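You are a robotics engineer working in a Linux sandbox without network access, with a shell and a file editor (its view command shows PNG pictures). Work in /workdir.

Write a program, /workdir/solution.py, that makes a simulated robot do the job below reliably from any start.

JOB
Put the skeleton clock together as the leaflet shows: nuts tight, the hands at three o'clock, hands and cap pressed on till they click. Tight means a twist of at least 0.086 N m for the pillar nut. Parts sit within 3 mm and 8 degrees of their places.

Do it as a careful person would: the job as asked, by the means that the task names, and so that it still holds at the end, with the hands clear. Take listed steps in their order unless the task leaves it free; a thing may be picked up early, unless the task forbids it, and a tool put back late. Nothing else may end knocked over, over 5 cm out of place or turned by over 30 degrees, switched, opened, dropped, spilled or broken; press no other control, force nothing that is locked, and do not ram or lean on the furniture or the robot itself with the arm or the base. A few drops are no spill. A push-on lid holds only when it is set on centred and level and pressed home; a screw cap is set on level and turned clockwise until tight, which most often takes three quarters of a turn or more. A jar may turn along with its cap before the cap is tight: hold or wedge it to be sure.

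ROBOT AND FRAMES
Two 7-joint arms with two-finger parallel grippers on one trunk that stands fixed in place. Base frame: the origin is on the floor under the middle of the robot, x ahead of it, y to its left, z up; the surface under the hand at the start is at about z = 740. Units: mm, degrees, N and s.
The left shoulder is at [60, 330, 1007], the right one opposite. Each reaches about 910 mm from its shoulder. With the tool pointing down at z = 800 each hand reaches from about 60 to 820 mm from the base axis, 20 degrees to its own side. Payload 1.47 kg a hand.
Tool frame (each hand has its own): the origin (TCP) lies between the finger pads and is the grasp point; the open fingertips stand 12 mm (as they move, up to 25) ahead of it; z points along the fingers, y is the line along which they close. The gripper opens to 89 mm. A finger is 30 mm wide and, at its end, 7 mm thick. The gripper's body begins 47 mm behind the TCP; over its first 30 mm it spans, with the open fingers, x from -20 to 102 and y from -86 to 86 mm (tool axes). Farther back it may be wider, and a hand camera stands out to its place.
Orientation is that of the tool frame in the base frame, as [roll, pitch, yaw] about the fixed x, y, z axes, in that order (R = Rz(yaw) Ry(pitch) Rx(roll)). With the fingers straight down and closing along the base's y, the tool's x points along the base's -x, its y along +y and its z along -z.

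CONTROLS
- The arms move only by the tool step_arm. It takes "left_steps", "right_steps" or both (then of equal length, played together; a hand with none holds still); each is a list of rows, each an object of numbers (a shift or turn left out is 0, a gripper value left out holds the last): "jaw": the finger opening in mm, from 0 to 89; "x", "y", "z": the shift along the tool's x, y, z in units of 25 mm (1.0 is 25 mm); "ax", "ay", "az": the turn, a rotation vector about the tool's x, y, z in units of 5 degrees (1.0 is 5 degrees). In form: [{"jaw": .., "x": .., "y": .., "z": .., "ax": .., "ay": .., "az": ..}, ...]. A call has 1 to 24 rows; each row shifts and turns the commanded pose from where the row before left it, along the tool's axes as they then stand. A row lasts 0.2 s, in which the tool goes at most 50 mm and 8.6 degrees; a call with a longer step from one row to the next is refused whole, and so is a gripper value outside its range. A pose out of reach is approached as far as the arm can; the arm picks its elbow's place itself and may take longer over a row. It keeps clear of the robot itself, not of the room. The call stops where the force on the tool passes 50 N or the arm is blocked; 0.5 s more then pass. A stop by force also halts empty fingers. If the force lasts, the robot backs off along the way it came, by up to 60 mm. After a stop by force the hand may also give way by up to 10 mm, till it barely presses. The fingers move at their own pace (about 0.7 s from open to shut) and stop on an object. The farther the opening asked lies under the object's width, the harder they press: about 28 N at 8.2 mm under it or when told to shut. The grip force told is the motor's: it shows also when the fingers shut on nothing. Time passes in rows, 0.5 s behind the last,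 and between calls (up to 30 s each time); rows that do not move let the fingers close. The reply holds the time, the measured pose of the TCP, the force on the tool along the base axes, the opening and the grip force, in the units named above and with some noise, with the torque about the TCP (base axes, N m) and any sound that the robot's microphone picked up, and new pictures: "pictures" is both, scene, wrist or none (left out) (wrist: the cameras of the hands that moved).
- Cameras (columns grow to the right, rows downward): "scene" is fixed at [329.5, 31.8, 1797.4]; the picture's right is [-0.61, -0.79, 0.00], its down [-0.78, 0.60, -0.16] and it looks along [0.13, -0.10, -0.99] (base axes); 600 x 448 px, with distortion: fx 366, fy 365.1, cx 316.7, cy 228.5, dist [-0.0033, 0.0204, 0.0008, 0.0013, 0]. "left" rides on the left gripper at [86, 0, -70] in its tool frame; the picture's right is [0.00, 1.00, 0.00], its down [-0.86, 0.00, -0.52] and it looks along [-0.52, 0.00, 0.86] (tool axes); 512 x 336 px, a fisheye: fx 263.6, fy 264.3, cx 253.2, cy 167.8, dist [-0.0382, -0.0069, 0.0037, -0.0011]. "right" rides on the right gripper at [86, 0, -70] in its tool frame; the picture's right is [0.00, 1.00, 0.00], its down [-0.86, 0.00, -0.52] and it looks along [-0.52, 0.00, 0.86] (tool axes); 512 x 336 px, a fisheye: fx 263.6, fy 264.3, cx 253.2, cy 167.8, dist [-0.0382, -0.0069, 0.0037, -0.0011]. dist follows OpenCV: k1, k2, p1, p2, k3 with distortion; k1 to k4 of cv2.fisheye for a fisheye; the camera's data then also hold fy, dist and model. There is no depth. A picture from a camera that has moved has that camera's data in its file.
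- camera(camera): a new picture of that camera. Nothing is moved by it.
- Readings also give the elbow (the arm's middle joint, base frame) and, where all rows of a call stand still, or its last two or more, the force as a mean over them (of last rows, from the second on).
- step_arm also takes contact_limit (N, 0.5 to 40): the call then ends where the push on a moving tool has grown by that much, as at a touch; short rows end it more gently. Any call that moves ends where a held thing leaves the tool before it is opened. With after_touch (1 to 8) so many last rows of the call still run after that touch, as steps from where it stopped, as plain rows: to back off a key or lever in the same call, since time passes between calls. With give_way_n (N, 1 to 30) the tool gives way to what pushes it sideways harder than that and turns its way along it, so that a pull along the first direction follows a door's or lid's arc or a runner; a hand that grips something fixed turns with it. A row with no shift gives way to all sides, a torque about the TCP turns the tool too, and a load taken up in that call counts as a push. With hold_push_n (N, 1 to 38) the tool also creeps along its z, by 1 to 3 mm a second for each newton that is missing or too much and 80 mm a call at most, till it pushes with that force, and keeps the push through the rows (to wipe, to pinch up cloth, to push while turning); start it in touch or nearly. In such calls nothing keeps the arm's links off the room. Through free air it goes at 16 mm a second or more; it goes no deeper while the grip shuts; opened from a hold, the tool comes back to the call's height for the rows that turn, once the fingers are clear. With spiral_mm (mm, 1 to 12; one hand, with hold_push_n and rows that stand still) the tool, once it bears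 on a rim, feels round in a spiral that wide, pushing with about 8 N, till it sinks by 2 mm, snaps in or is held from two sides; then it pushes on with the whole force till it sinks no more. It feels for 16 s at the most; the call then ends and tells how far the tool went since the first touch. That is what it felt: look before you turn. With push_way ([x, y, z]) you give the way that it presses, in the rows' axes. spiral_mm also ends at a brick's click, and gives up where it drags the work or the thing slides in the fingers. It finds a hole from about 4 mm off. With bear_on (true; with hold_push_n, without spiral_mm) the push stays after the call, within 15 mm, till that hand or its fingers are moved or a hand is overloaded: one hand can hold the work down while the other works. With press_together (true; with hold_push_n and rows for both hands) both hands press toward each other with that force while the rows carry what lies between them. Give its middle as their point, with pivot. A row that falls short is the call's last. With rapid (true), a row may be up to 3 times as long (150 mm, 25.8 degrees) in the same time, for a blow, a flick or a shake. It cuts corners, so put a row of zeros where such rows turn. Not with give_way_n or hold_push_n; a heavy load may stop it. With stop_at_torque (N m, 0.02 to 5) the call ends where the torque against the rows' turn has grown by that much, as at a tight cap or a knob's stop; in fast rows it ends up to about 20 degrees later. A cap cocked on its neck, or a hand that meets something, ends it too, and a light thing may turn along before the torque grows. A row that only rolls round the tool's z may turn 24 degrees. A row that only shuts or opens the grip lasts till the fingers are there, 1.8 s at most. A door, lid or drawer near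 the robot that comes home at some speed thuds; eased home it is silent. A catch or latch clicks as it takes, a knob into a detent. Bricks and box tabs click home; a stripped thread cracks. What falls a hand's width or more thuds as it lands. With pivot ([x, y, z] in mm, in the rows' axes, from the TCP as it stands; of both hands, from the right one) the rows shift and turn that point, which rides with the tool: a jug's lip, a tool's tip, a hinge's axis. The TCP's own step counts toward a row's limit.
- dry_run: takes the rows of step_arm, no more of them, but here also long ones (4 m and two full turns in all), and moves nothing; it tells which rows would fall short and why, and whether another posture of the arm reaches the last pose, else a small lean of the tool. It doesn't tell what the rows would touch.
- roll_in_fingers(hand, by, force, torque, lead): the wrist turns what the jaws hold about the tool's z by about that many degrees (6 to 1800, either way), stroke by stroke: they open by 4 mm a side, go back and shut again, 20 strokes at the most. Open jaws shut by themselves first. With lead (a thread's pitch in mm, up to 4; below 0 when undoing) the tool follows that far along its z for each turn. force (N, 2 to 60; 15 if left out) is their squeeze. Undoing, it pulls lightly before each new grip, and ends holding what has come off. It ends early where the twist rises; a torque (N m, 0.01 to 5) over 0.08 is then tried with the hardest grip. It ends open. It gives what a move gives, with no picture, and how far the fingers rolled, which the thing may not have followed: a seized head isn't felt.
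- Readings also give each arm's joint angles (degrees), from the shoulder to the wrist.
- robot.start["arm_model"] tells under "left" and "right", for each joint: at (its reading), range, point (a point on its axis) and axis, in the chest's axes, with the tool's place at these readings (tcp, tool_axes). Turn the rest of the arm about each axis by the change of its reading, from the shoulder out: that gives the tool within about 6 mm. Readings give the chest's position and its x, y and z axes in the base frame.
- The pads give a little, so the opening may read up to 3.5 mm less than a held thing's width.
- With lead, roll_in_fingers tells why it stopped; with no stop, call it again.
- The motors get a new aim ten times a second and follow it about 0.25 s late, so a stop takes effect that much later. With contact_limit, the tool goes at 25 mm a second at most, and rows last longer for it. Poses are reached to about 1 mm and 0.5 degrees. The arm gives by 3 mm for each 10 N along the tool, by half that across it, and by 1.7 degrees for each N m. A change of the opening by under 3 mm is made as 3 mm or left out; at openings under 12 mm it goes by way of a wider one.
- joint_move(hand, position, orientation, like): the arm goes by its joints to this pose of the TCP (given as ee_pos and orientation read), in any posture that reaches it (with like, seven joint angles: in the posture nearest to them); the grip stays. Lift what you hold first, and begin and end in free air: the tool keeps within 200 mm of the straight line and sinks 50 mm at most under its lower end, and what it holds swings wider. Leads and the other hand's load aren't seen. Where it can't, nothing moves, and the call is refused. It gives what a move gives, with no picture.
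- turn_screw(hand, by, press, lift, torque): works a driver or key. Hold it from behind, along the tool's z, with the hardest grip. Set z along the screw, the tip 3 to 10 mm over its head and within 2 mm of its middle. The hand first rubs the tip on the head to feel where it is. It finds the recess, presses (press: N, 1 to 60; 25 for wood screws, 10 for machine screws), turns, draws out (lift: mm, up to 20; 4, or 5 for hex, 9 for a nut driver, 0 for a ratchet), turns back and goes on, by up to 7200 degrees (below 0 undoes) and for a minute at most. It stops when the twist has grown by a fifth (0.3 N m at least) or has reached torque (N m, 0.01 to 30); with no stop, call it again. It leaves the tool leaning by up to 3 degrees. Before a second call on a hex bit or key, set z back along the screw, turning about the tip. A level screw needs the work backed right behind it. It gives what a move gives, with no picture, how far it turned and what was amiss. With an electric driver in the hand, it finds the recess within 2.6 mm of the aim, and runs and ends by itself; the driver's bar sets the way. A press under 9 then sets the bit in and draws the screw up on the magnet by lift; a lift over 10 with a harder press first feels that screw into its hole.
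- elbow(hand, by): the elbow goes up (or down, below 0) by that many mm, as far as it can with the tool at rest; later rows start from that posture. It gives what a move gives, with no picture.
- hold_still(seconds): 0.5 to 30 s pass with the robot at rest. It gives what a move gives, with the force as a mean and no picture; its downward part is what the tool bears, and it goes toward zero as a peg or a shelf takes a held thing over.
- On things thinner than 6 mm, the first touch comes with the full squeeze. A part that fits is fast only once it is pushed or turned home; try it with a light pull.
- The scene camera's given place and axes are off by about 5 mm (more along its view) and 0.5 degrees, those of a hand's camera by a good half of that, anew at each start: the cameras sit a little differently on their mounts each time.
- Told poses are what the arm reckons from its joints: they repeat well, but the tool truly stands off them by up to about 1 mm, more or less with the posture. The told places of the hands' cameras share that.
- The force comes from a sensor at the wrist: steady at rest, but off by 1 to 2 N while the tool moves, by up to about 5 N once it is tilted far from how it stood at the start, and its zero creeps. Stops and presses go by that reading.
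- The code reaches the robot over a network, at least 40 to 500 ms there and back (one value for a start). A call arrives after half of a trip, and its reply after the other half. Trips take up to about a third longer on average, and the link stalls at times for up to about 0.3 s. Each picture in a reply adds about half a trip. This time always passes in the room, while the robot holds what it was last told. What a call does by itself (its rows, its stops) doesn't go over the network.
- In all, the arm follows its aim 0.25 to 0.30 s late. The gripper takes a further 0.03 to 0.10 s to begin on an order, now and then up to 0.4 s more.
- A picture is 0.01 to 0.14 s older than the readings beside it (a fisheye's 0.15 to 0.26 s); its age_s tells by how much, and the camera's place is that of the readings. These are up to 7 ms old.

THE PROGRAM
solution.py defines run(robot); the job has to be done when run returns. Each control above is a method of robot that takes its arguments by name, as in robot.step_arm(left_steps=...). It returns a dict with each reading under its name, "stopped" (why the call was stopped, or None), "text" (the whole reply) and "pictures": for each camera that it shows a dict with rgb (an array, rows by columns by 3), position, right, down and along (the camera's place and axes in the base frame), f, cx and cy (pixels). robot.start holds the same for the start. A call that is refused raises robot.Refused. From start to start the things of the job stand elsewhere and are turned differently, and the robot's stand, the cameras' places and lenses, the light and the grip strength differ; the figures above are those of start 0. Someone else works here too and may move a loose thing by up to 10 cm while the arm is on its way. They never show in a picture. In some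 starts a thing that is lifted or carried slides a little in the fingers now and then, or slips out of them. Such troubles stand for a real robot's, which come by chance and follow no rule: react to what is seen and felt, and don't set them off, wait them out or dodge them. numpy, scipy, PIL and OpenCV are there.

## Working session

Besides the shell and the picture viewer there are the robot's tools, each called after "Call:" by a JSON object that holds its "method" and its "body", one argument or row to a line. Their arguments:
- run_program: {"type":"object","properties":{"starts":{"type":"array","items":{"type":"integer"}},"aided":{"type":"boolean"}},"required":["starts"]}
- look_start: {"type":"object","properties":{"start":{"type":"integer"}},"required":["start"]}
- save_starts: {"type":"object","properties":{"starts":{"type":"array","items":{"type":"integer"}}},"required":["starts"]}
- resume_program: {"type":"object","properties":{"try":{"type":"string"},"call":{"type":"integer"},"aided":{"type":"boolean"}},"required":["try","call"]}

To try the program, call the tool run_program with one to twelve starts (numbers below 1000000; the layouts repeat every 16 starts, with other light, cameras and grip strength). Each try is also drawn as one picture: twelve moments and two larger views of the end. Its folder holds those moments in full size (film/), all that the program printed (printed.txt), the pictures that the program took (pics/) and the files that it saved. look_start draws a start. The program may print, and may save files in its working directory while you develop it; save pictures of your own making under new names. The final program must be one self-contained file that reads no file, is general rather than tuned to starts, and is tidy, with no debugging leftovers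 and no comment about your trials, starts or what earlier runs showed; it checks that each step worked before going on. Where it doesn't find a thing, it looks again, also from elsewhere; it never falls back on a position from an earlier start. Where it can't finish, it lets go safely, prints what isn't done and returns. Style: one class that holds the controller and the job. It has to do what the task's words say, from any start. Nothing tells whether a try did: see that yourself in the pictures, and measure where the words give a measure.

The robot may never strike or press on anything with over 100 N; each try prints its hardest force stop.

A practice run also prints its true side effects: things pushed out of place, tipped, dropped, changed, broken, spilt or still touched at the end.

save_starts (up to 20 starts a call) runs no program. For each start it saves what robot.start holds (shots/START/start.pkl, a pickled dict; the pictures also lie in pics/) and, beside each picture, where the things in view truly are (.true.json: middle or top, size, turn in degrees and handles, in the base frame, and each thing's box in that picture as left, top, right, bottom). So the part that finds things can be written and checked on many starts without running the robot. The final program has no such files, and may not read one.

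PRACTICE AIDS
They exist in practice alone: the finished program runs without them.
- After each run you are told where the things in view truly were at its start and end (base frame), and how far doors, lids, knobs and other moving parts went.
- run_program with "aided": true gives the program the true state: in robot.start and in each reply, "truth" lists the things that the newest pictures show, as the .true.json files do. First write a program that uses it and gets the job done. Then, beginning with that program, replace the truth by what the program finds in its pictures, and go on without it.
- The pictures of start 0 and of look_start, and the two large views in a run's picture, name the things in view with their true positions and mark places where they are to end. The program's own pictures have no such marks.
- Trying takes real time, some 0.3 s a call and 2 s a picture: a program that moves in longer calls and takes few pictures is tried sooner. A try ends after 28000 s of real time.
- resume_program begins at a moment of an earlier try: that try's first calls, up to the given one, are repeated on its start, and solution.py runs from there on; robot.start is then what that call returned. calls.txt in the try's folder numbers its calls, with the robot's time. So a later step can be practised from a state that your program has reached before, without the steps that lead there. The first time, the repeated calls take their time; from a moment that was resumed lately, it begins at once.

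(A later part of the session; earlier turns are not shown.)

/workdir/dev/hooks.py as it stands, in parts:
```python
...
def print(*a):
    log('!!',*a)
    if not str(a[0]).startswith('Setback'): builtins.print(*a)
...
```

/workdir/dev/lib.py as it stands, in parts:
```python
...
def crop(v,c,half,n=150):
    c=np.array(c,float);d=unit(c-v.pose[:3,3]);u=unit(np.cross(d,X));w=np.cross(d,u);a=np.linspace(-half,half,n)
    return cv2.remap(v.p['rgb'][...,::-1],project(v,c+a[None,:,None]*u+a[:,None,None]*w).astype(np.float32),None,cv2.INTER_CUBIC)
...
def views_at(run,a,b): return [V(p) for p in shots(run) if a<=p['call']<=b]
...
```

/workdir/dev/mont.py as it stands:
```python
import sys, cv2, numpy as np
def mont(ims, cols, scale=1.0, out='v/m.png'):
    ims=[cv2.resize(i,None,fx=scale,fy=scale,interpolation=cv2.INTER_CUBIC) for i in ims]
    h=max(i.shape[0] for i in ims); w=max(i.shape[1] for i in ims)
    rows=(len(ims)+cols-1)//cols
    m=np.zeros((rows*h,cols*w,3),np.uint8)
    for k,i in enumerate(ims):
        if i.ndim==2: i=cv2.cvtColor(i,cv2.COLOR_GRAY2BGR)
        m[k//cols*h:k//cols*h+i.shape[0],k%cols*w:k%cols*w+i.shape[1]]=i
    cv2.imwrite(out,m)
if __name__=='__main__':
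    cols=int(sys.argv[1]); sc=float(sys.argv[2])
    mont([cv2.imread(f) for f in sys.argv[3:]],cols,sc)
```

```bash
cd /workdir; grep -n "^== blued anchor" -A9 runs/021_start3/log.txt | cut -c1-200 | head -40; echo ......; sed -n '/^== spring barrel \[c141/,/^== great/p' runs/021_start4/log.txt | cut -c1-330 | head -40; echo ....; sed -n '/^== small wheel \[c1279/,$p' runs/021_start4/log.txt | cut -c1-330 | head -24
```

```text
327:== blued anchor [c754 t1477 cpu237]
328-  examine blued anchor [ 637.8 -343.6  740.4] y13.9 t0.2 s0.74 (err [-1. -0.  1.] y13.0 t0)
329-   -> right blued anchor [ 638.1 -343.4  739.8] y13.2 t0.0 s0.68 (err [-0. -0.  0.] y13.0 t0) [c761 t1490 cpu240] J[-12, 29, 11, 100, -3, 51, -79] side -20 ez 1238
330-  grasp blued anchor right w 12.0 jaw 28.0 tilt 0 roll -0 cost 2.0
331-    grasp c763 [ 0.5 -0.1 -0. ] [-0.   0.   0.1] s0.65 L269
332-   held 11.9 [ 0.4  0.9 -0.3] [0.4 0.2 0.2]
333-  place [ 643.9 -354.6  740. ] y15.1 t0.2 tool tilt 0 roll 2
334:== blued anchor [c773 t1513 cpu241]
335-  examine blued anchor [ 644.5 -354.6  740. ] y15.2 t0.0 s0.68 (err [-0.  1.  1.] y15.0 t0)
336-   -> right blued anchor [ 644.  -355.6  739.7] y15.5 t0.0 s0.68 (err [-1. -0.  0.] y15.0 t0) [c779 t1524 cpu244] J[16, 31, -21, 98, 10, 52, 74] side 41 ez 1232
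337-  grasp blued anchor right w 12.0 jaw 28.0 tilt 0 roll 3 cost 2.0
338-    grasp c781 [ 0.4 -0.1 -0. ] [-0.   0.  -0.1] s0.67 L268
339-   held 11.9 [ 0.2  0.3 -1.2] [0.5 0.4 0.7]
340-  place [ 643.9 -354.7  740. ] y15.1 t0.2 tool tilt 0 roll 2
341:== blued anchor [c791 t1548 cpu245]
342-  examine blued anchor [ 644.2 -354.5  740. ] y15.0 t0.0 s0.68 (err [-0. -0.  1.] y15.0 t0)
343-   -> right blued anchor [ 644.  -354.7  739.7] y15.2 t0.0 s0.69 (err [-1. -0.  0.] y15.0 t0) [c797 t1558 cpu248] J[15, 31, -20, 99, 9, 52, 75] side 38 ez 1232
344-  grasp blued anchor right w 12.0 jaw 28.0 tilt 0 roll 3 cost 2.0
345-    grasp c799 [0.4 0.2 0. ] [-0.   0.  -0.4] s0.65 L270
346-   held 11.9 [ 0.2  0.5 -1. ] [0.4 0.3 0.3]
347-  place [ 643.9 -354.6  740. ] y15.1 t0.0 tool tilt 0 roll 2
348:== blued anchor [c809 t1582 cpu250]
349-  examine blued anchor [ 644.3 -354.   740. ] y15.3 t0.0 s0.69 (err [-0.  0.  1.] y16.0 t0)
350-   -> right blued anchor [ 643.8 -354.7  739.7] y15.7 t0.1 s0.68 (err [-1. -0.  0.] y16.0 t0) [c815 t1593 cpu252] J[15, 31, -19, 98, 8, 52, 76] side 36 ez 1233
351-  grasp blued anchor right w 12.0 jaw 28.0 tilt 0 roll 3 cost 2.0
352-    grasp c817 [ 0.6 -0.1  0. ] [-0.   0.   0.1] s0.66 L267
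353-   held 11.9 [ 0.2  0.3 -0.5] [0.7 0.4 0.5]
354-  place [ 643.9 -354.5  740. ] y15.2 t0.2 tool tilt 0 roll 2
355:== blued anchor [c827 t1617 cpu254]
356-  examine blued anchor [ 644.2 -354.3  740. ] y15.3 t0.0 s0.68 (err [-0.  1.  1.] y15.0 t0)
357-   -> right blued anchor [ 643.5 -355.   739.7] y15.5 t0.1 s0.69 (err [-1.  0.  0.] y15.0 t0) [c833 t1628 cpu258] J[14, 31, -18, 99, 8, 51, 76] side 36 ez 1234
358-  grasp blued anchor right w 12.0 jaw 28.0 tilt 0 roll 3 cost 2.0
359-    grasp c835 [ 0.6  0.3 -0. ] [-0.   0.   0.1] s0.69 L265
360-   held 11.9 [-0.3  0.1 -0.6] [ 0.4  0.1 -0.3]
361-  place [ 643.9 -354.5  740. ] y15.3 t0.3 tool tilt 0 roll 2
362:== blued anchor [c845 t1653 cpu260]
363-  examine blued anchor [ 644.3 -354.6  740. ] y15.1 t0.0 s0.69 (err [-0.  2.  1.] y15.0 t0)
364-   -> right blued anchor [ 643.8 -355.8  739.7] y15.1 t0.1 s0.70 (err [-1.  0.  0.] y15.0 t0) [c851 t1664 cpu262] J[14, 31, -18, 98, 7, 52, 76] side 35 ez 1232
365-  grasp blued anchor right w 12.0 jaw 28.0 tilt 0 roll 3 cost 2.0
366-    grasp c853 [0.6 0.2 0. ] [-0.   0.  -0.3] s0.62 L269
......
== spring barrel [c141 t299 cpu70]
  examine spring barrel [436.   99.6 764. ] y113.9 t120.5 s0.48 (err [ 0.  0. -1.] y167.0 t120)
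   -> left spring barrel [435.7 100.  764.1] y114.1 t120.9 s0.46 (err [-0.  0. -1.] y167.0 t120) [c147 t310 cpu72] J[42, 4, -10, 137, -4, 39, 84] side -3 ez 1296
  grasp spring barrel left w 42.6 jaw 58.6 tilt 37 roll 127 cost 15.9
    grasp c149 [ 0.7 -1.8 -0.2] [ 0.   0.  -0.6] s0.50 L455
   held 41.1 [-0.8 -0.7  0.2] [-0.3 -0.4  0.4]
  place [382.   95.3 750.8] y1.2 t24.1 tool tilt 60 roll 67
!! Setback: the arm fell short of its goal
  recover [c156 t335 cpu73] [379.9  99.1 830.2] y-5.0 t125.9 41.1 J[-38, -55, 104, 146, 168, 1, -69] side -238 ez 1164 ["left hand out of reach, approached as far as the arm can: row 5 (row 5: the arm would meet the robot's body; short by 2.0 mm and 4.0 degrees)", "left joints allow a turn about the tool's z of: [0.0, -250.0]"]
    joints relax [c158 t338 cpu73] J[-21, -38, 80, 144, 147, -16, -67] side -180 ez 1243
!! Setback: the robot refused joint_move: it found no way there; nothing moved
    joints relax [c160 t340 cpu73] J[-17, -36, 76, 143, 145, -19, -68] side -168 ez 1252
!! Setback: the robot refused joint_move: it found no way there; nothing moved
    joints relax [c162 t342 cpu73] J[-14, -34, 72, 142, 144, -22, -70] side -157 ez 1260
!! Setback: the robot refused joint_move: it found no way there; nothing moved
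!! Setback: the arm fell short of its goal
!! Setback: the arm fell short of its goal
!! GAVE UP spring barrel  [c165 t354 cpu73] [{'name': 'spring barrel', 'centre': [394.0, 97.0, 804.0], 'size': [54.0, 54.0, 39.0], 'yaw': 145.0, 'tilt': 35, 'foot_top_z': [767.0, 841.0]}]
  recover [c165 t354 cpu73] [379.9  98.6 814.1] y-4.8 t125.9 41.1 J[-40, -57, 107, 145, 173, 2, -72] side -241 ez 1154 ["left hand out of reach, approached as far as the arm can: row 1 (row 1: the arm would meet the robot's body; short by 4.0 mm and 0.0 degrees)", "left joints allow a turn about the tool's z of: [0.0, -250.0]"]
    joints relax [c167 t357 cpu73] J[-19, -37, 80, 144, 143, -17, -64] side -175 ez 1247
!! Setback: the robot refused joint_move: it found no way there; nothing moved
    joints relax [c169 t359 cpu73] J[-15, -34, 75, 143, 142, -20, -65] side -162 ez 1256
!! Setback: the robot refused joint_move: it found no way there; nothing moved
    joints relax [c171 t362 cpu73] J[-12, -32, 71, 142, 140, -23, -66] side -150 ez 1264
!! Setback: the robot refused joint_move: it found no way there; nothing moved
!! Setback: the arm fell short of its goal
!! Setback: the arm fell short of its goal
== great wheel [c174 t373 cpu73]
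....
== small wheel [c1279 t2533 cpu415]
  examine small wheel [320.2  35.4 754.6] y-56.8 t105.0 s0.36 (err [-266.  -53.  -19.] y-147.0 t27)
   -> right small wheel [322.5  32.2 754. ] y-135.7 t72.7 s0.38 (err [-272.  -55.  -16.] y-147.0 t27) [c1285 t2546 cpu416] J[52, 7, 3, 133, -6, 40, 85] side -3 ez 1291
  grasp small wheel right w 12.0 jaw 28.0 tilt 49 roll -18 cost 6.3
    grasp c1287 [ 0.4  0.5 -0. ] [-0.   0.   0.1] s0.46 L204
   held 11.9 [ 0.2  0.7 -0.3] [ 0.3 -0.1  1.8]
  place [339.9  95.1 740.1] y-178.7 t0.3 tool tilt 24 roll -48
!! Setback: the arm fell short of its goal
  recover [c1294 t2566 cpu417] [351.5  99.5 796.9] y179.5 t155.9 11.9 J[8, 46, 50, 99, -16, 64, 62] side -119 ez 1185 ["right joints allow a turn about the tool's z of: [130.0, -260.0]"]
!! Setback: the arm fell short of its goal
  place [339.9  95.1 740.1] y-178.7 t0.3 tool tilt 24 roll -48
!! Setback: the arm fell short of its goal
!! Setback: the arm fell short of its goal
!! GAVE UP small wheel  [c1301 t2576 cpu417] [{'name': 'small wheel', 'centre': [590.0, 83.0, 772.0], 'size': [32.0, 32.0, 14.0], 'yaw': -147.0, 'tilt': 27, 'foot_top_z': [756.0, 787.0]}]
  recover [c1301 t2576 cpu417] [348.7  95.7 796. ] y179.6 t156.0 20.1 J[7, 46, 50, 101, -16, 63, 62] side -120 ez 1188 ["right joints allow a turn about the tool's z of: [130.0, -260.0]"]
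end [c1301 t2576 cpu417]
```

```bash
cd /workdir/dev; export OMP_NUM_THREADS=1; cat > t_drop.py <<'E'
from lib import *
cases=[('021_start11',89,96,(575,96,775)),('021_start11',1090,1097,(587,143,768)),('021_start3',1134,1141,(650,85,790)),('021_start4',489,496,(597,31,782)),('021_start4',692,699,(590,50,775)),('021_start4',1141,1148,(590,83,775))]
rows=[]
for run,a,b,c in cases:
    Vs=views_at(run,a,b)[:3];print(run,[v.call for v in Vs])
    rows.append(np.hstack([crop(v,c,75,270) for v in Vs]+[np.zeros((270,270,3),np.uint8)]*(3-len(Vs))))
cv2.imwrite('/workdir/v/drop1.png',np.hstack([np.vstack(rows[:3]),np.vstack(rows[3:])]))
E
python t_drop.py; cd ..; sed -n '/^== spring barrel \[c88/,/^== great/p' runs/021_start11/log.txt | grep -v "^     [a-z]" | cut -c1-170 | head -40
```

```text
021_start11 [90, 92, 94]
021_start11 [1091, 1093, 1096]
021_start3 [1135, 1137, 1139]
021_start4 [490, 492, 494]
021_start4 [693, 695, 697]
021_start4 [1143, 1145, 1147]
== spring barrel [c88 t201 cpu32]
  examine spring barrel [575.1  70.7 800.5] y13.5 t0.0 s0.64 (err [  1. -31.  37.] y-3.0 t98)
   -> right None [c94 t214 cpu36] J[26, 41, 16, 72, -8, 69, -76] side -28 ez 1197
    joints park [c119 t261 cpu37] J[16, -48, -12, 149, -9, 78, 9] side -59 ez 1242
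stock [c136 t290 cpu54] 
  examine spring barrel [572.6  81.7 785.3] y88.0 t97.3 s0.50 (err [-1. -1. -0.] y-3.0 t98)
   -> left spring barrel [572.7  81.3 785.9] y88.1 t98.0 s0.49 (err [-1. -1.  0.] y-3.0 t98) [c154 t358 cpu70] J[-19, 33, 50, 103, -27, 56, -63] side 97 ez 1233
  grasp spring barrel left w 42.6 jaw 58.6 tilt 26 roll 100 cost 13.3
    grasp c158 [-0.3 -1.2 -0.2] [ 0.  -0.  -1.1] s0.47 L404
   held 41.2 [-1.9 -0.5 -0.3] [-3.9  1.3  2.1]
!! Setback: the spring barrel is caught
  recover [c165 t389 cpu76] [573.2 108.4 801.3] y-92.8 t153.8 48.8 J[-10, 30, 28, 114, 21, 35, 85] side 47 ez 1237 ["left joints allow a turn about the tool's z of: [310.
== spring barrel [c165 t389 cpu76]
  examine spring barrel [571.6  80.3 785.9] y87.0 t98.2 s0.49 (err [2. 4. 9.] y-5.0 t120)
   -> left spring barrel [570.4  78.3 784.9] y91.2 t120.4 s0.50 (err [-1. -1.  1.] y-4.0 t120) [c172 t403 cpu77] J[-22, 36, 54, 103, -30, 57, -61] side 107 ez 1227
!! Setback: there is no way to grip the spring barrel
  recover [c172 t403 cpu132] [573.   99.9 861.7] y-104.1 t176.9 88.8 J[-22, 36, 54, 103, -30, 57, -61] side 107 ez 1227 ["left joints allow a turn about the tool's z of: 
    joints park [c174 t439 cpu132] J[-46, -57, 32, 148, 27, 86, -30] side -179 ez 1203
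== spring barrel [c175 t441 cpu132]
  examine spring barrel [570.4  78.3 784.9] y91.2 t120.4 s0.50 (err [-1. -1.  1.] y-4.0 t120)
    joints relax [c178 t450 cpu132] J[38, 10, -2, 127, -31, 1, 109] side -7 ez 1287
   -> right spring barrel [571.7  80.2 783. ] y92.6 t121.0 s0.51 (err [-0.  1. -1.] y-4.0 t120) [c184 t464 cpu132] J[46, 28, -16, 125, -43, -21, -40] side 10 ez 1241
!! Setback: there is no way to grip the spring barrel
  recover [c184 t464 cpu184] [528.   61.3 834.3] y44.4 t137.4 88.8 J[46, 28, -16, 125, -43, -21, -40] side 10 ez 1241 ["right joints allow a turn about the tool's z of: [
    joints relax [c185 t496 cpu184] J[-9, 15, 45, 126, -40, 2, -51] side -57 ez 1281
== spring barrel [c186 t499 cpu184]
  examine spring barrel [571.7  80.2 783. ] y92.6 t121.0 s0.51 (err [-0.  1. -1.] y-4.0 t120)
    joints relax [c189 t507 cpu184] J[54, 11, -10, 125, 41, 2, -117] side 20 ez 1285
   -> right spring barrel [571.7  79.8 783.1] y92.1 t120.6 s0.52 (err [ 0.  1. -1.] y-4.0 t120) [c195 t522 cpu185] J[55, 28, -17, 129, -8, -19, 93] side 29 ez 1242
!! Setback: there is no way to grip the spring barrel
  recover [c195 t522 cpu237] [530.7  62.9 833.4] y35.3 t137.2 88.8 J[55, 28, -17, 129, -8, -19, 93] side 29 ez 1242 ["right joints allow a turn about the tool's z of: [23
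    joints relax [c196 t554 cpu237] J[58, 11, -19, 128, -9, -1, 90] side 12 ez 1286
== spring barrel [c197 t557 cpu237]
  examine spring barrel [571.7  79.8 783.1] y92.1 t120.6 s0.52 (err [ 0.  1. -1.] y-4.0 t120)
    joints relax [c200 t567 cpu237] J[88, 16, -46, 121, 65, 10, -134] side 66 ez 1278
   -> right spring barrel [572.   80.1 783.3] y92.5 t120.7 s0.49 (err [ 0.  1. -1.] y-4.0 t120) [c206 t583 cpu238] J[55, 28, -17, 129, -8, -18, 93] side 28 ez 1243
  grasp spring barrel left w 42.6 jaw 58.6 tilt 28 roll 113 cost 36.3
    joints relax [c207 t597 cpu249] J[59, 11, -20, 128, -8, 0, 90] side 13 ez 1286
    joints park [c209 t601 cpu249] J[0, -46, 0, 149, 0, 78, 0] side 1 ez 1247
    grasp c212 [-1.1 -2.3 -0.1] [-0.  -0.  -0.2] s0.60 L375
```

View /workdir/v/drop1.png

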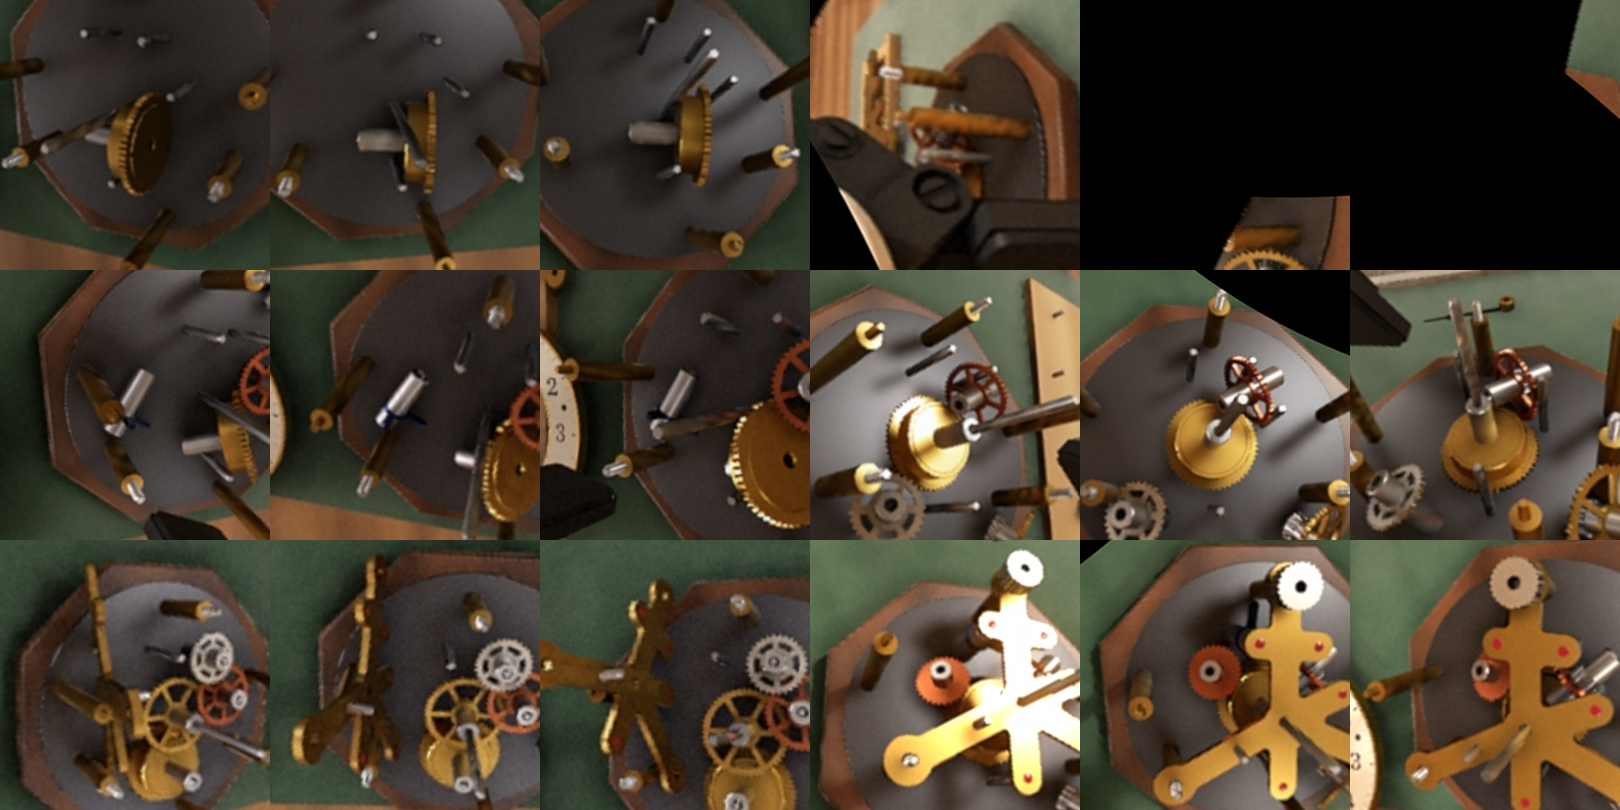

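```bash
cd /workdir; wc -l src/*; cat mk.sh
```

```text
   80 src/a_geom.py
  129 src/b_arm.py
  130 src/c_shapes.py
  112 src/d_kit.py
  140 src/e_vision.py
  303 src/f_search.py
  138 src/g_plan.py
  783 src/h_job.py
 1815 total
#!/bin/sh
# mk.sh dev [try call] | final
cd /workdir; cat src/[a-h]_*.py > solution.py
if [ "$1" = dev ]; then cat dev/hooks.py >> solution.py; [ -n "$2" ] && echo "RESUME=('$2',$3)" >> solution.py; fi
python -c "import ast;ast.parse(open('solution.py').read())" && wc -l solution.py
```

```bash
cd /workdir; cat src/g_plan.py; cat src/b_arm.py
```

```text
# ---------------------------------------------------------------- grips and room

HORIZON = 25.          # clearances beyond this many mm are all alike
TIGHT = .3
MOST_LEAN = 62


def waist(width, low, high, tips=None, at=(0, 0), spins=range(0, 360, 15)):
    """A place to grip: its width, the heights between which the pads bear, the fingertips' height when fitting."""
    return Record(width=width, low=low, high=high, tips=tips, at=at, spins=spins)


WAISTS = {
    'spring barrel': [waist(12, 13, 39, 28), waist(42.6, 3, 13)],
    'great wheel': [waist(12, 18, 39, 29), waist(12, 5, 16), waist(48, 16, 18)],
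    'copper wheel': [waist(12, 23, 39, 29.5), waist(12, 0, 14.5), waist(40, 21, 23)],
    'escape wheel': [waist(12, 28, 39, 30.8), waist(12, 0, 19), waist(31.2, 26, 28)],
    'blued anchor': [waist(12, 28.4, 39, 31), waist(12, 0, 26)],
    'front plate': [waist(15, 0, 3.9, .5, np.multiply(at, .55), (heading(at), heading(at) + 180)) for at in PILLARS[1:]]
                   + [waist(15, 0, 3.9, .5, (0, -39), (90, -90))],
    'pillar nut': [waist(20, 0, 11, 2.5)],
    'small wheel': [waist(12, 1.5, 13.5, 5), waist(31.4, 0, 1.5)],
    'hour wheel': [waist(12, 6, 24.8, 15), waist(38, 4, 6)],
    'enamel dial': [waist(33.6, 0, 8.2, 1.5, polar(69, angle), (angle + 90, angle - 90)) for angle in range(0, 360, 30)],
    **{name: [waist(13.4, 0, 8.6),          # to fit it, one fingertip lies over the root of the blade
              waist(13.4, 0, 8.6, 3., spins=[way + side + off for side in (90, -90) for off in range(-30, 31, 15)])]
       for name, way in HANDS.items()},
    'centre cap': [waist(13.6, 0, 8, 2)],
    'clock': [waist(4.6, FLOOR, CENTRE_TOP, 62)] + [waist(11, FLOOR, 60, 45, at) for at in PILLARS]
             + [waist(10, FLOOR, 80, 62, at) for at in DIAL_POSTS],
}


def straight_grips(name):
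    """Grips from above along the part's bore, each a tool pose in the part's frame."""
    return [Record(pose=downward((*place.at, place.tips + tip_at(place.width)), spin), width=place.width)
            for place in WAISTS[name] if place.tips for spin in place.spins]


def grips_round(place):
    """Grips across a waist: the pose, its lean about the closing line, and how unsafe it is."""
    tip, length = tip_at(place.width), place.high - place.low
    line, inset = np.outer(np.linspace(place.low, place.high, 20), Z), min(2, length / 2)
    for height in np.linspace(place.low + inset, place.high - inset, 1 + int(length / 7) + (length > 4)):
        for lean, aside, depth in itertools.product(range(-180, 180, 12), (-12, -6, 0, 6, 12), (.5, 3, 6.5)):
            pose = downward((0, 0, height), 0) @ turn(Y, lean) @ shift(aside, 0, depth - tip)
            x, _, z = carry(inverse(pose), line).T
            borne = length * ((np.abs(x) < 14.5) & (z < tip) & (z > tip - 22)).mean()
            if borne > min(3, .7 * length):
                yield pose, lean, 10 / (borne + 1) + abs(aside) / 16 + .6 / (depth + .3)


@functools.lru_cache(None)
def slanted_grips(name):
    """All grips of a part as stacks: tool poses, widths, how unsafe each is, the least cost of setting down."""
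    poses, facts = [], []
    for place in WAISTS[name]:
        spins = np.array([shift(*place.at) @ turn(Z, spin) for spin in place.spins])
        for pose, lean, risk in grips_round(place):
            undone = min(abs(lean), 56)
            poses.append(spins @ pose)
            facts += [(place.width, risk, (undone / 30) ** 2 + (abs(lean) - undone) / 4)] * len(spins)
    if name in SMALL:
        height = SHAPES[name].high.max()
        for spin, side, depth in itertools.product(range(0, 360, 12), (90, -90), (0, 2.5)):
            poses.append([shift(z=height / 2) @ turn(Z, spin) @ turn(X, side) @ shift(z=depth - tip_at(height))])
            facts.append((height, 2 - depth / 3, 90 / 4))
    return (np.vstack(poses), *np.array(facts).T)


def clearance(tool, jaw, things, load=None, floor=-np.inf):
    """Least distance from the hand, and its load, to the table and the things; gives up early below `floor`."""
    boxes = hand_boxes(round(jaw))
    points = carry(tool, corners(boxes))
    if load:
        points = np.vstack([points, carry(tool @ load.pose, load.part.shape.cloud[::3])])
    least, into = min(points[:, 2].min() - TABLE, HORIZON), inverse(tool)
    for thing in things:
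        if least < floor:
            break
        near = points[np.linalg.norm(points - middle_of(thing), axis=1) < thing.shape.extent + least + 60]
        if len(near):
            cloud = carry(into @ thing.pose, thing.shape.cloud)
            close = (np.abs(cloud - (25, 0, -140)) < np.add((88, 81, 165), least)).all(1)
            near = carry(inverse(thing.pose), near)
            near = near[near[:, 2] < thing.shape.high.max() + least]
            least = min(least, box_distance(boxes, cloud[close]), distance_to(thing.shape, near).min(initial=np.inf))
    return least


def stance(hand, tool, width, things, openings=(16, 8)):
    """What it costs to bring the open fingers to this pose, and the opening to use; infinite if it can't be done."""
    if not (reachable(hand, tool) and reachable(hand, shift(z=12) @ tool, 2)):
        return np.inf, None
    room, jaw = max((clearance(tool, width + extra, things, floor=TIGHT), width + extra) for extra in openings)
    if room < TIGHT:
        return np.inf, None
    return 6 / min(room, 6) - 1 + (roll_of(hand, tool) / 110) ** 2 + 10 / spare_reach(hand, tool), jaw


def setting_down(shape, grip):
    """How to let a held part down as near to upright as may be: the cost, the tool's lean and its height."""
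    options, hand = [], corners(hand_boxes(round(grip.width) + 10))
    for lean in range(-60, 61, 4):
        tool = downward((0, 0, 0), 0) @ turn(Y, lean)
        part = tool @ inverse(grip.pose)
        foot = (shape.cloud @ part[2, :3]).min() + part[2, 3]
        drop = max(0, foot - (hand @ tool[2, :3]).min() + 1.5)
        options.append(((lean / 30) ** 2 + tilt_of(part) / 4 + drop / 2.5, lean, drop - foot))
    return min(options)


def best_grip(hand, part, things, bound, avoid=()):
    """The cheapest way for this hand to pick the part up so that it can be stood up elsewhere, if under the bound."""
    poses, widths, risks, least_down = slanted_grips(part.name)
    spin = turn(Z, 0 if part.name in KEYED else heading(part.pose[2, :2]))
    tools = part.pose @ spin @ poses
    tilts = np.degrees(np.arccos(np.clip(-tools[:, 2, 2], -1, 1)))
    costs = risks + (tilts / 30) ** 2 + least_down
    kept = np.flatnonzero((tilts < MOST_LEAN) & (spare_reach(hand, tools) > 6))
    kept = kept[(tools[kept, 2, :3] @ corners(hand_boxes(20)).T).min(1) + tools[kept, 2, 3] > TABLE - 2]
    things = sorted([part, *things], key=lambda thing: np.linalg.norm(middle_of(thing) - middle_of(part)))
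    best = None
    for index in kept[np.argsort(costs[kept])]:
        if costs[index] > bound:
            break
        tool, grip = tools[index], Record(pose=spin @ poses[index], width=widths[index])
        shut = box_distance(hand_boxes(grip.width + 1.6)[:8], carry(inverse(grip.pose), part.shape.cloud))
        if shut < .5 or any(np.less(gap(tool, failed), (8, 20)).all() for failed in avoid):
            continue
        cost, jaw = stance(hand, tool, grip.width, things)
        if costs[index] + cost < bound:
            cost += costs[index] - least_down[index] + setting_down(part.shape, grip)[0]
            if cost < bound:
                bound, best = cost, Record(hand=hand, grip=grip, jaw=jaw, cost=cost)
    return best


# ---------------------------------------------------------------- arms and hands

SIDE = {'left': 1, 'right': -1}
SHOULDER = {hand: np.array([60., 330. * side, 1007.]) for hand, side in SIDE.items()}
ARM_LENGTH, WRIST_BACK, WRIST_ASIDE = 649., 247., 76.
HOME_JOINTS = [0., -45., 0., 148., 0., 77., 0.]
ROLL_LIMIT = 150.
BERTH, BERTH_RADIUS = np.array([340., 330.]), 200.          # where the idle left hand waits, and the room it needs
CAMERA_AT, CAMERA_PITCH = np.array([86., 0., -70.]), 31.2
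WIDE_OPEN = 89.

# Boxes round the hand's rigid body in the tool frame: low corner, high corner.
HAND_BODY = np.array([[[-26, -52, -75], [38, 52, -47]],        # palm
                      [[-62, -52, -150], [40, 52, -75]],       # drive
                      [[70, -19, -104], [113, 19, -57]],       # camera
                      [[35, -12, -132], [85, 12, -90]],        # its bracket
                      [[-46, -46, -205], [46, 46, -150]],      # flange
                      [[-62, -62, -300], [62, 62, -205]]], float)


def downward(at, yaw, lean=(0., 0., 0.)):
    """A tool pose: fingers down, camera toward the heading `yaw`, then leant by a rotation vector."""
    cos, sin = polar(1, yaw)
    return nudged(frame(at, [[cos, sin, 0], [sin, -cos, 0], [0, 0, -1]]), np.r_[0, 0, 0, lean])


def bearing(hand, tool):
    return heading(tool[:3, 3] - WRIST_BACK * tool[:3, 2] - SHOULDER[hand])


def coordinates(hand, tool):
    """Place, lean and yaw of a tool pose, the yaw counted so that it never wraps within the wrist's range."""
    lean = unit(np.cross(-Z, tool[:3, 2])) * math.acos(np.clip(-tool[2, 2], -1, 1))
    yaw, ahead = heading(nudged(tool, np.r_[0, 0, 0, -lean])[:, 0]), bearing(hand, tool)
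    return np.r_[tool[:3, 3], lean, ahead + wrap(yaw - ahead)]


def roll_of(hand, tool):
    return coordinates(hand, tool)[6] - bearing(hand, tool)


def spare_reach(hand, tool):
    """By how many mm the arm could go further at this pose, or at each of a stack of poses."""
    tcp, along = tool[..., :3, 3], tool[..., :3, 2]
    wrist = tcp - WRIST_BACK * along
    back = SHOULDER[hand] - wrist
    stretch = np.hypot((back * along).sum(-1), np.linalg.norm(np.cross(back, along), axis=-1) - WRIST_ASIDE)
    apart = [np.linalg.norm(point[..., :2] - BERTH * (1, -SIDE[hand]), axis=-1) for point in (tcp, wrist)]
    return np.min([ARM_LENGTH - stretch, stretch - 150, np.min(apart, 0) - BERTH_RADIUS], 0)


def reachable(hand, tool, spare=6.):
    return spare_reach(hand, tool) > spare and abs(roll_of(hand, tool)) < ROLL_LIMIT


def drawn_in(hand, tool, spare=10.):
    """The pose, brought level toward the shoulder until it is in reach."""
    inward = unit((SHOULDER[hand] - tool[:3, 3]) * (1, 1, 0))
    for _ in range(100):
        if spare_reach(hand, tool) > spare or np.linalg.norm((SHOULDER[hand] - tool[:3, 3])[:2]) < 450:
            break
        tool = shift(*2 * inward) @ tool
    return tool


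def between(hand, start, goal, step=45., swing=8., descent=14.):
    """Poses from start (left out) to goal, at most `step` mm, `swing` degrees and `descent` mm downward apart."""
    first, last = coordinates(hand, start), coordinates(hand, goal)
    change = last - first
    angle = math.hypot(math.degrees(np.linalg.norm(change[3:6])), change[6])
    count = math.ceil(max(1, np.linalg.norm(change[:3]) / step, angle / swing, -change[2] / descent))
    return [downward(c[:3], c[6], c[3:6]) for c in first + np.outer(np.arange(1, count + 1) / count, change)]


def filled_in(start, poses):
    """The poses, with more put in wherever two lie farther apart than one row may go."""
    for pose in poses:
        count = math.ceil(max(1, *np.divide(gap(start, pose), (48, 8.4))))
        yield from (nudged(start, twist_between(start, pose) * index / count) for index in range(1, count))
        yield pose
        start = pose


def rows_through(start, poses):
    rows = []
    for pose in poses:
        step = inverse(start) @ pose
        values = np.r_[step[:3, 3] / 25, np.degrees(rotvec(step[:3, :3])) / 5]
        rows.append(dict(zip(('x', 'y', 'z', 'ax', 'ay', 'az'), values.tolist())))
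        start = pose
    return rows


def tip_at(jaw):
    """How far the fingertips stand ahead of the TCP at this opening."""
    return math.sqrt(55 ** 2 - (jaw / 2 - 9) ** 2) - 30.6


@functools.lru_cache(64)
def hand_boxes(jaw):
    """Boxes round the fingers at this opening, then those round the hand's body."""
    tip, pad = tip_at(jaw), jaw / 2
    finger = np.array([[[-15.5, pad, tip - 13], [15.5, pad + 7.5, tip]],
                       [[-16, pad, tip - 38], [16, pad + 12, tip - 13]],
                       [[-20, pad - 1, tip - 55], [20, pad + 20, tip - 38]],
                       [[-20, 7, -50], [20, pad + 36, tip - 46]]])
    return np.concatenate([finger, np.sort(finger * (1, -1, 1), axis=1), HAND_BODY])


def corners(boxes):
    return np.stack([np.c_[boxes[:, i, 0], boxes[:, j, 1], boxes[:, k, 2]]
                     for i in (0, 1) for j in (0, 1) for k in (0, 1)], 1).reshape(-1, 3)


def box_distance(boxes, points):
    """Least distance from the points to the boxes; below zero if one lies inside."""
    if not len(points):
        return np.inf
    excess = np.abs(points[:, None] - boxes.mean(1)) - (boxes[:, 1] - boxes[:, 0]) / 2
    return (np.linalg.norm(np.maximum(excess, 0), axis=2) + np.minimum(excess.max(2), 0)).min()


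def behind_boxes(boxes, points, eye):
    """Which points are hidden from the eye by one of the boxes."""
    times = (boxes[None] - points[:, None, None]) / (eye - points + 1e-9)[:, None, None]
    enter, leave = times.min(2).max(2), times.max(2).min(2)
    return ((enter < leave) & (leave > .005) & (enter < 1)).any(1)
```

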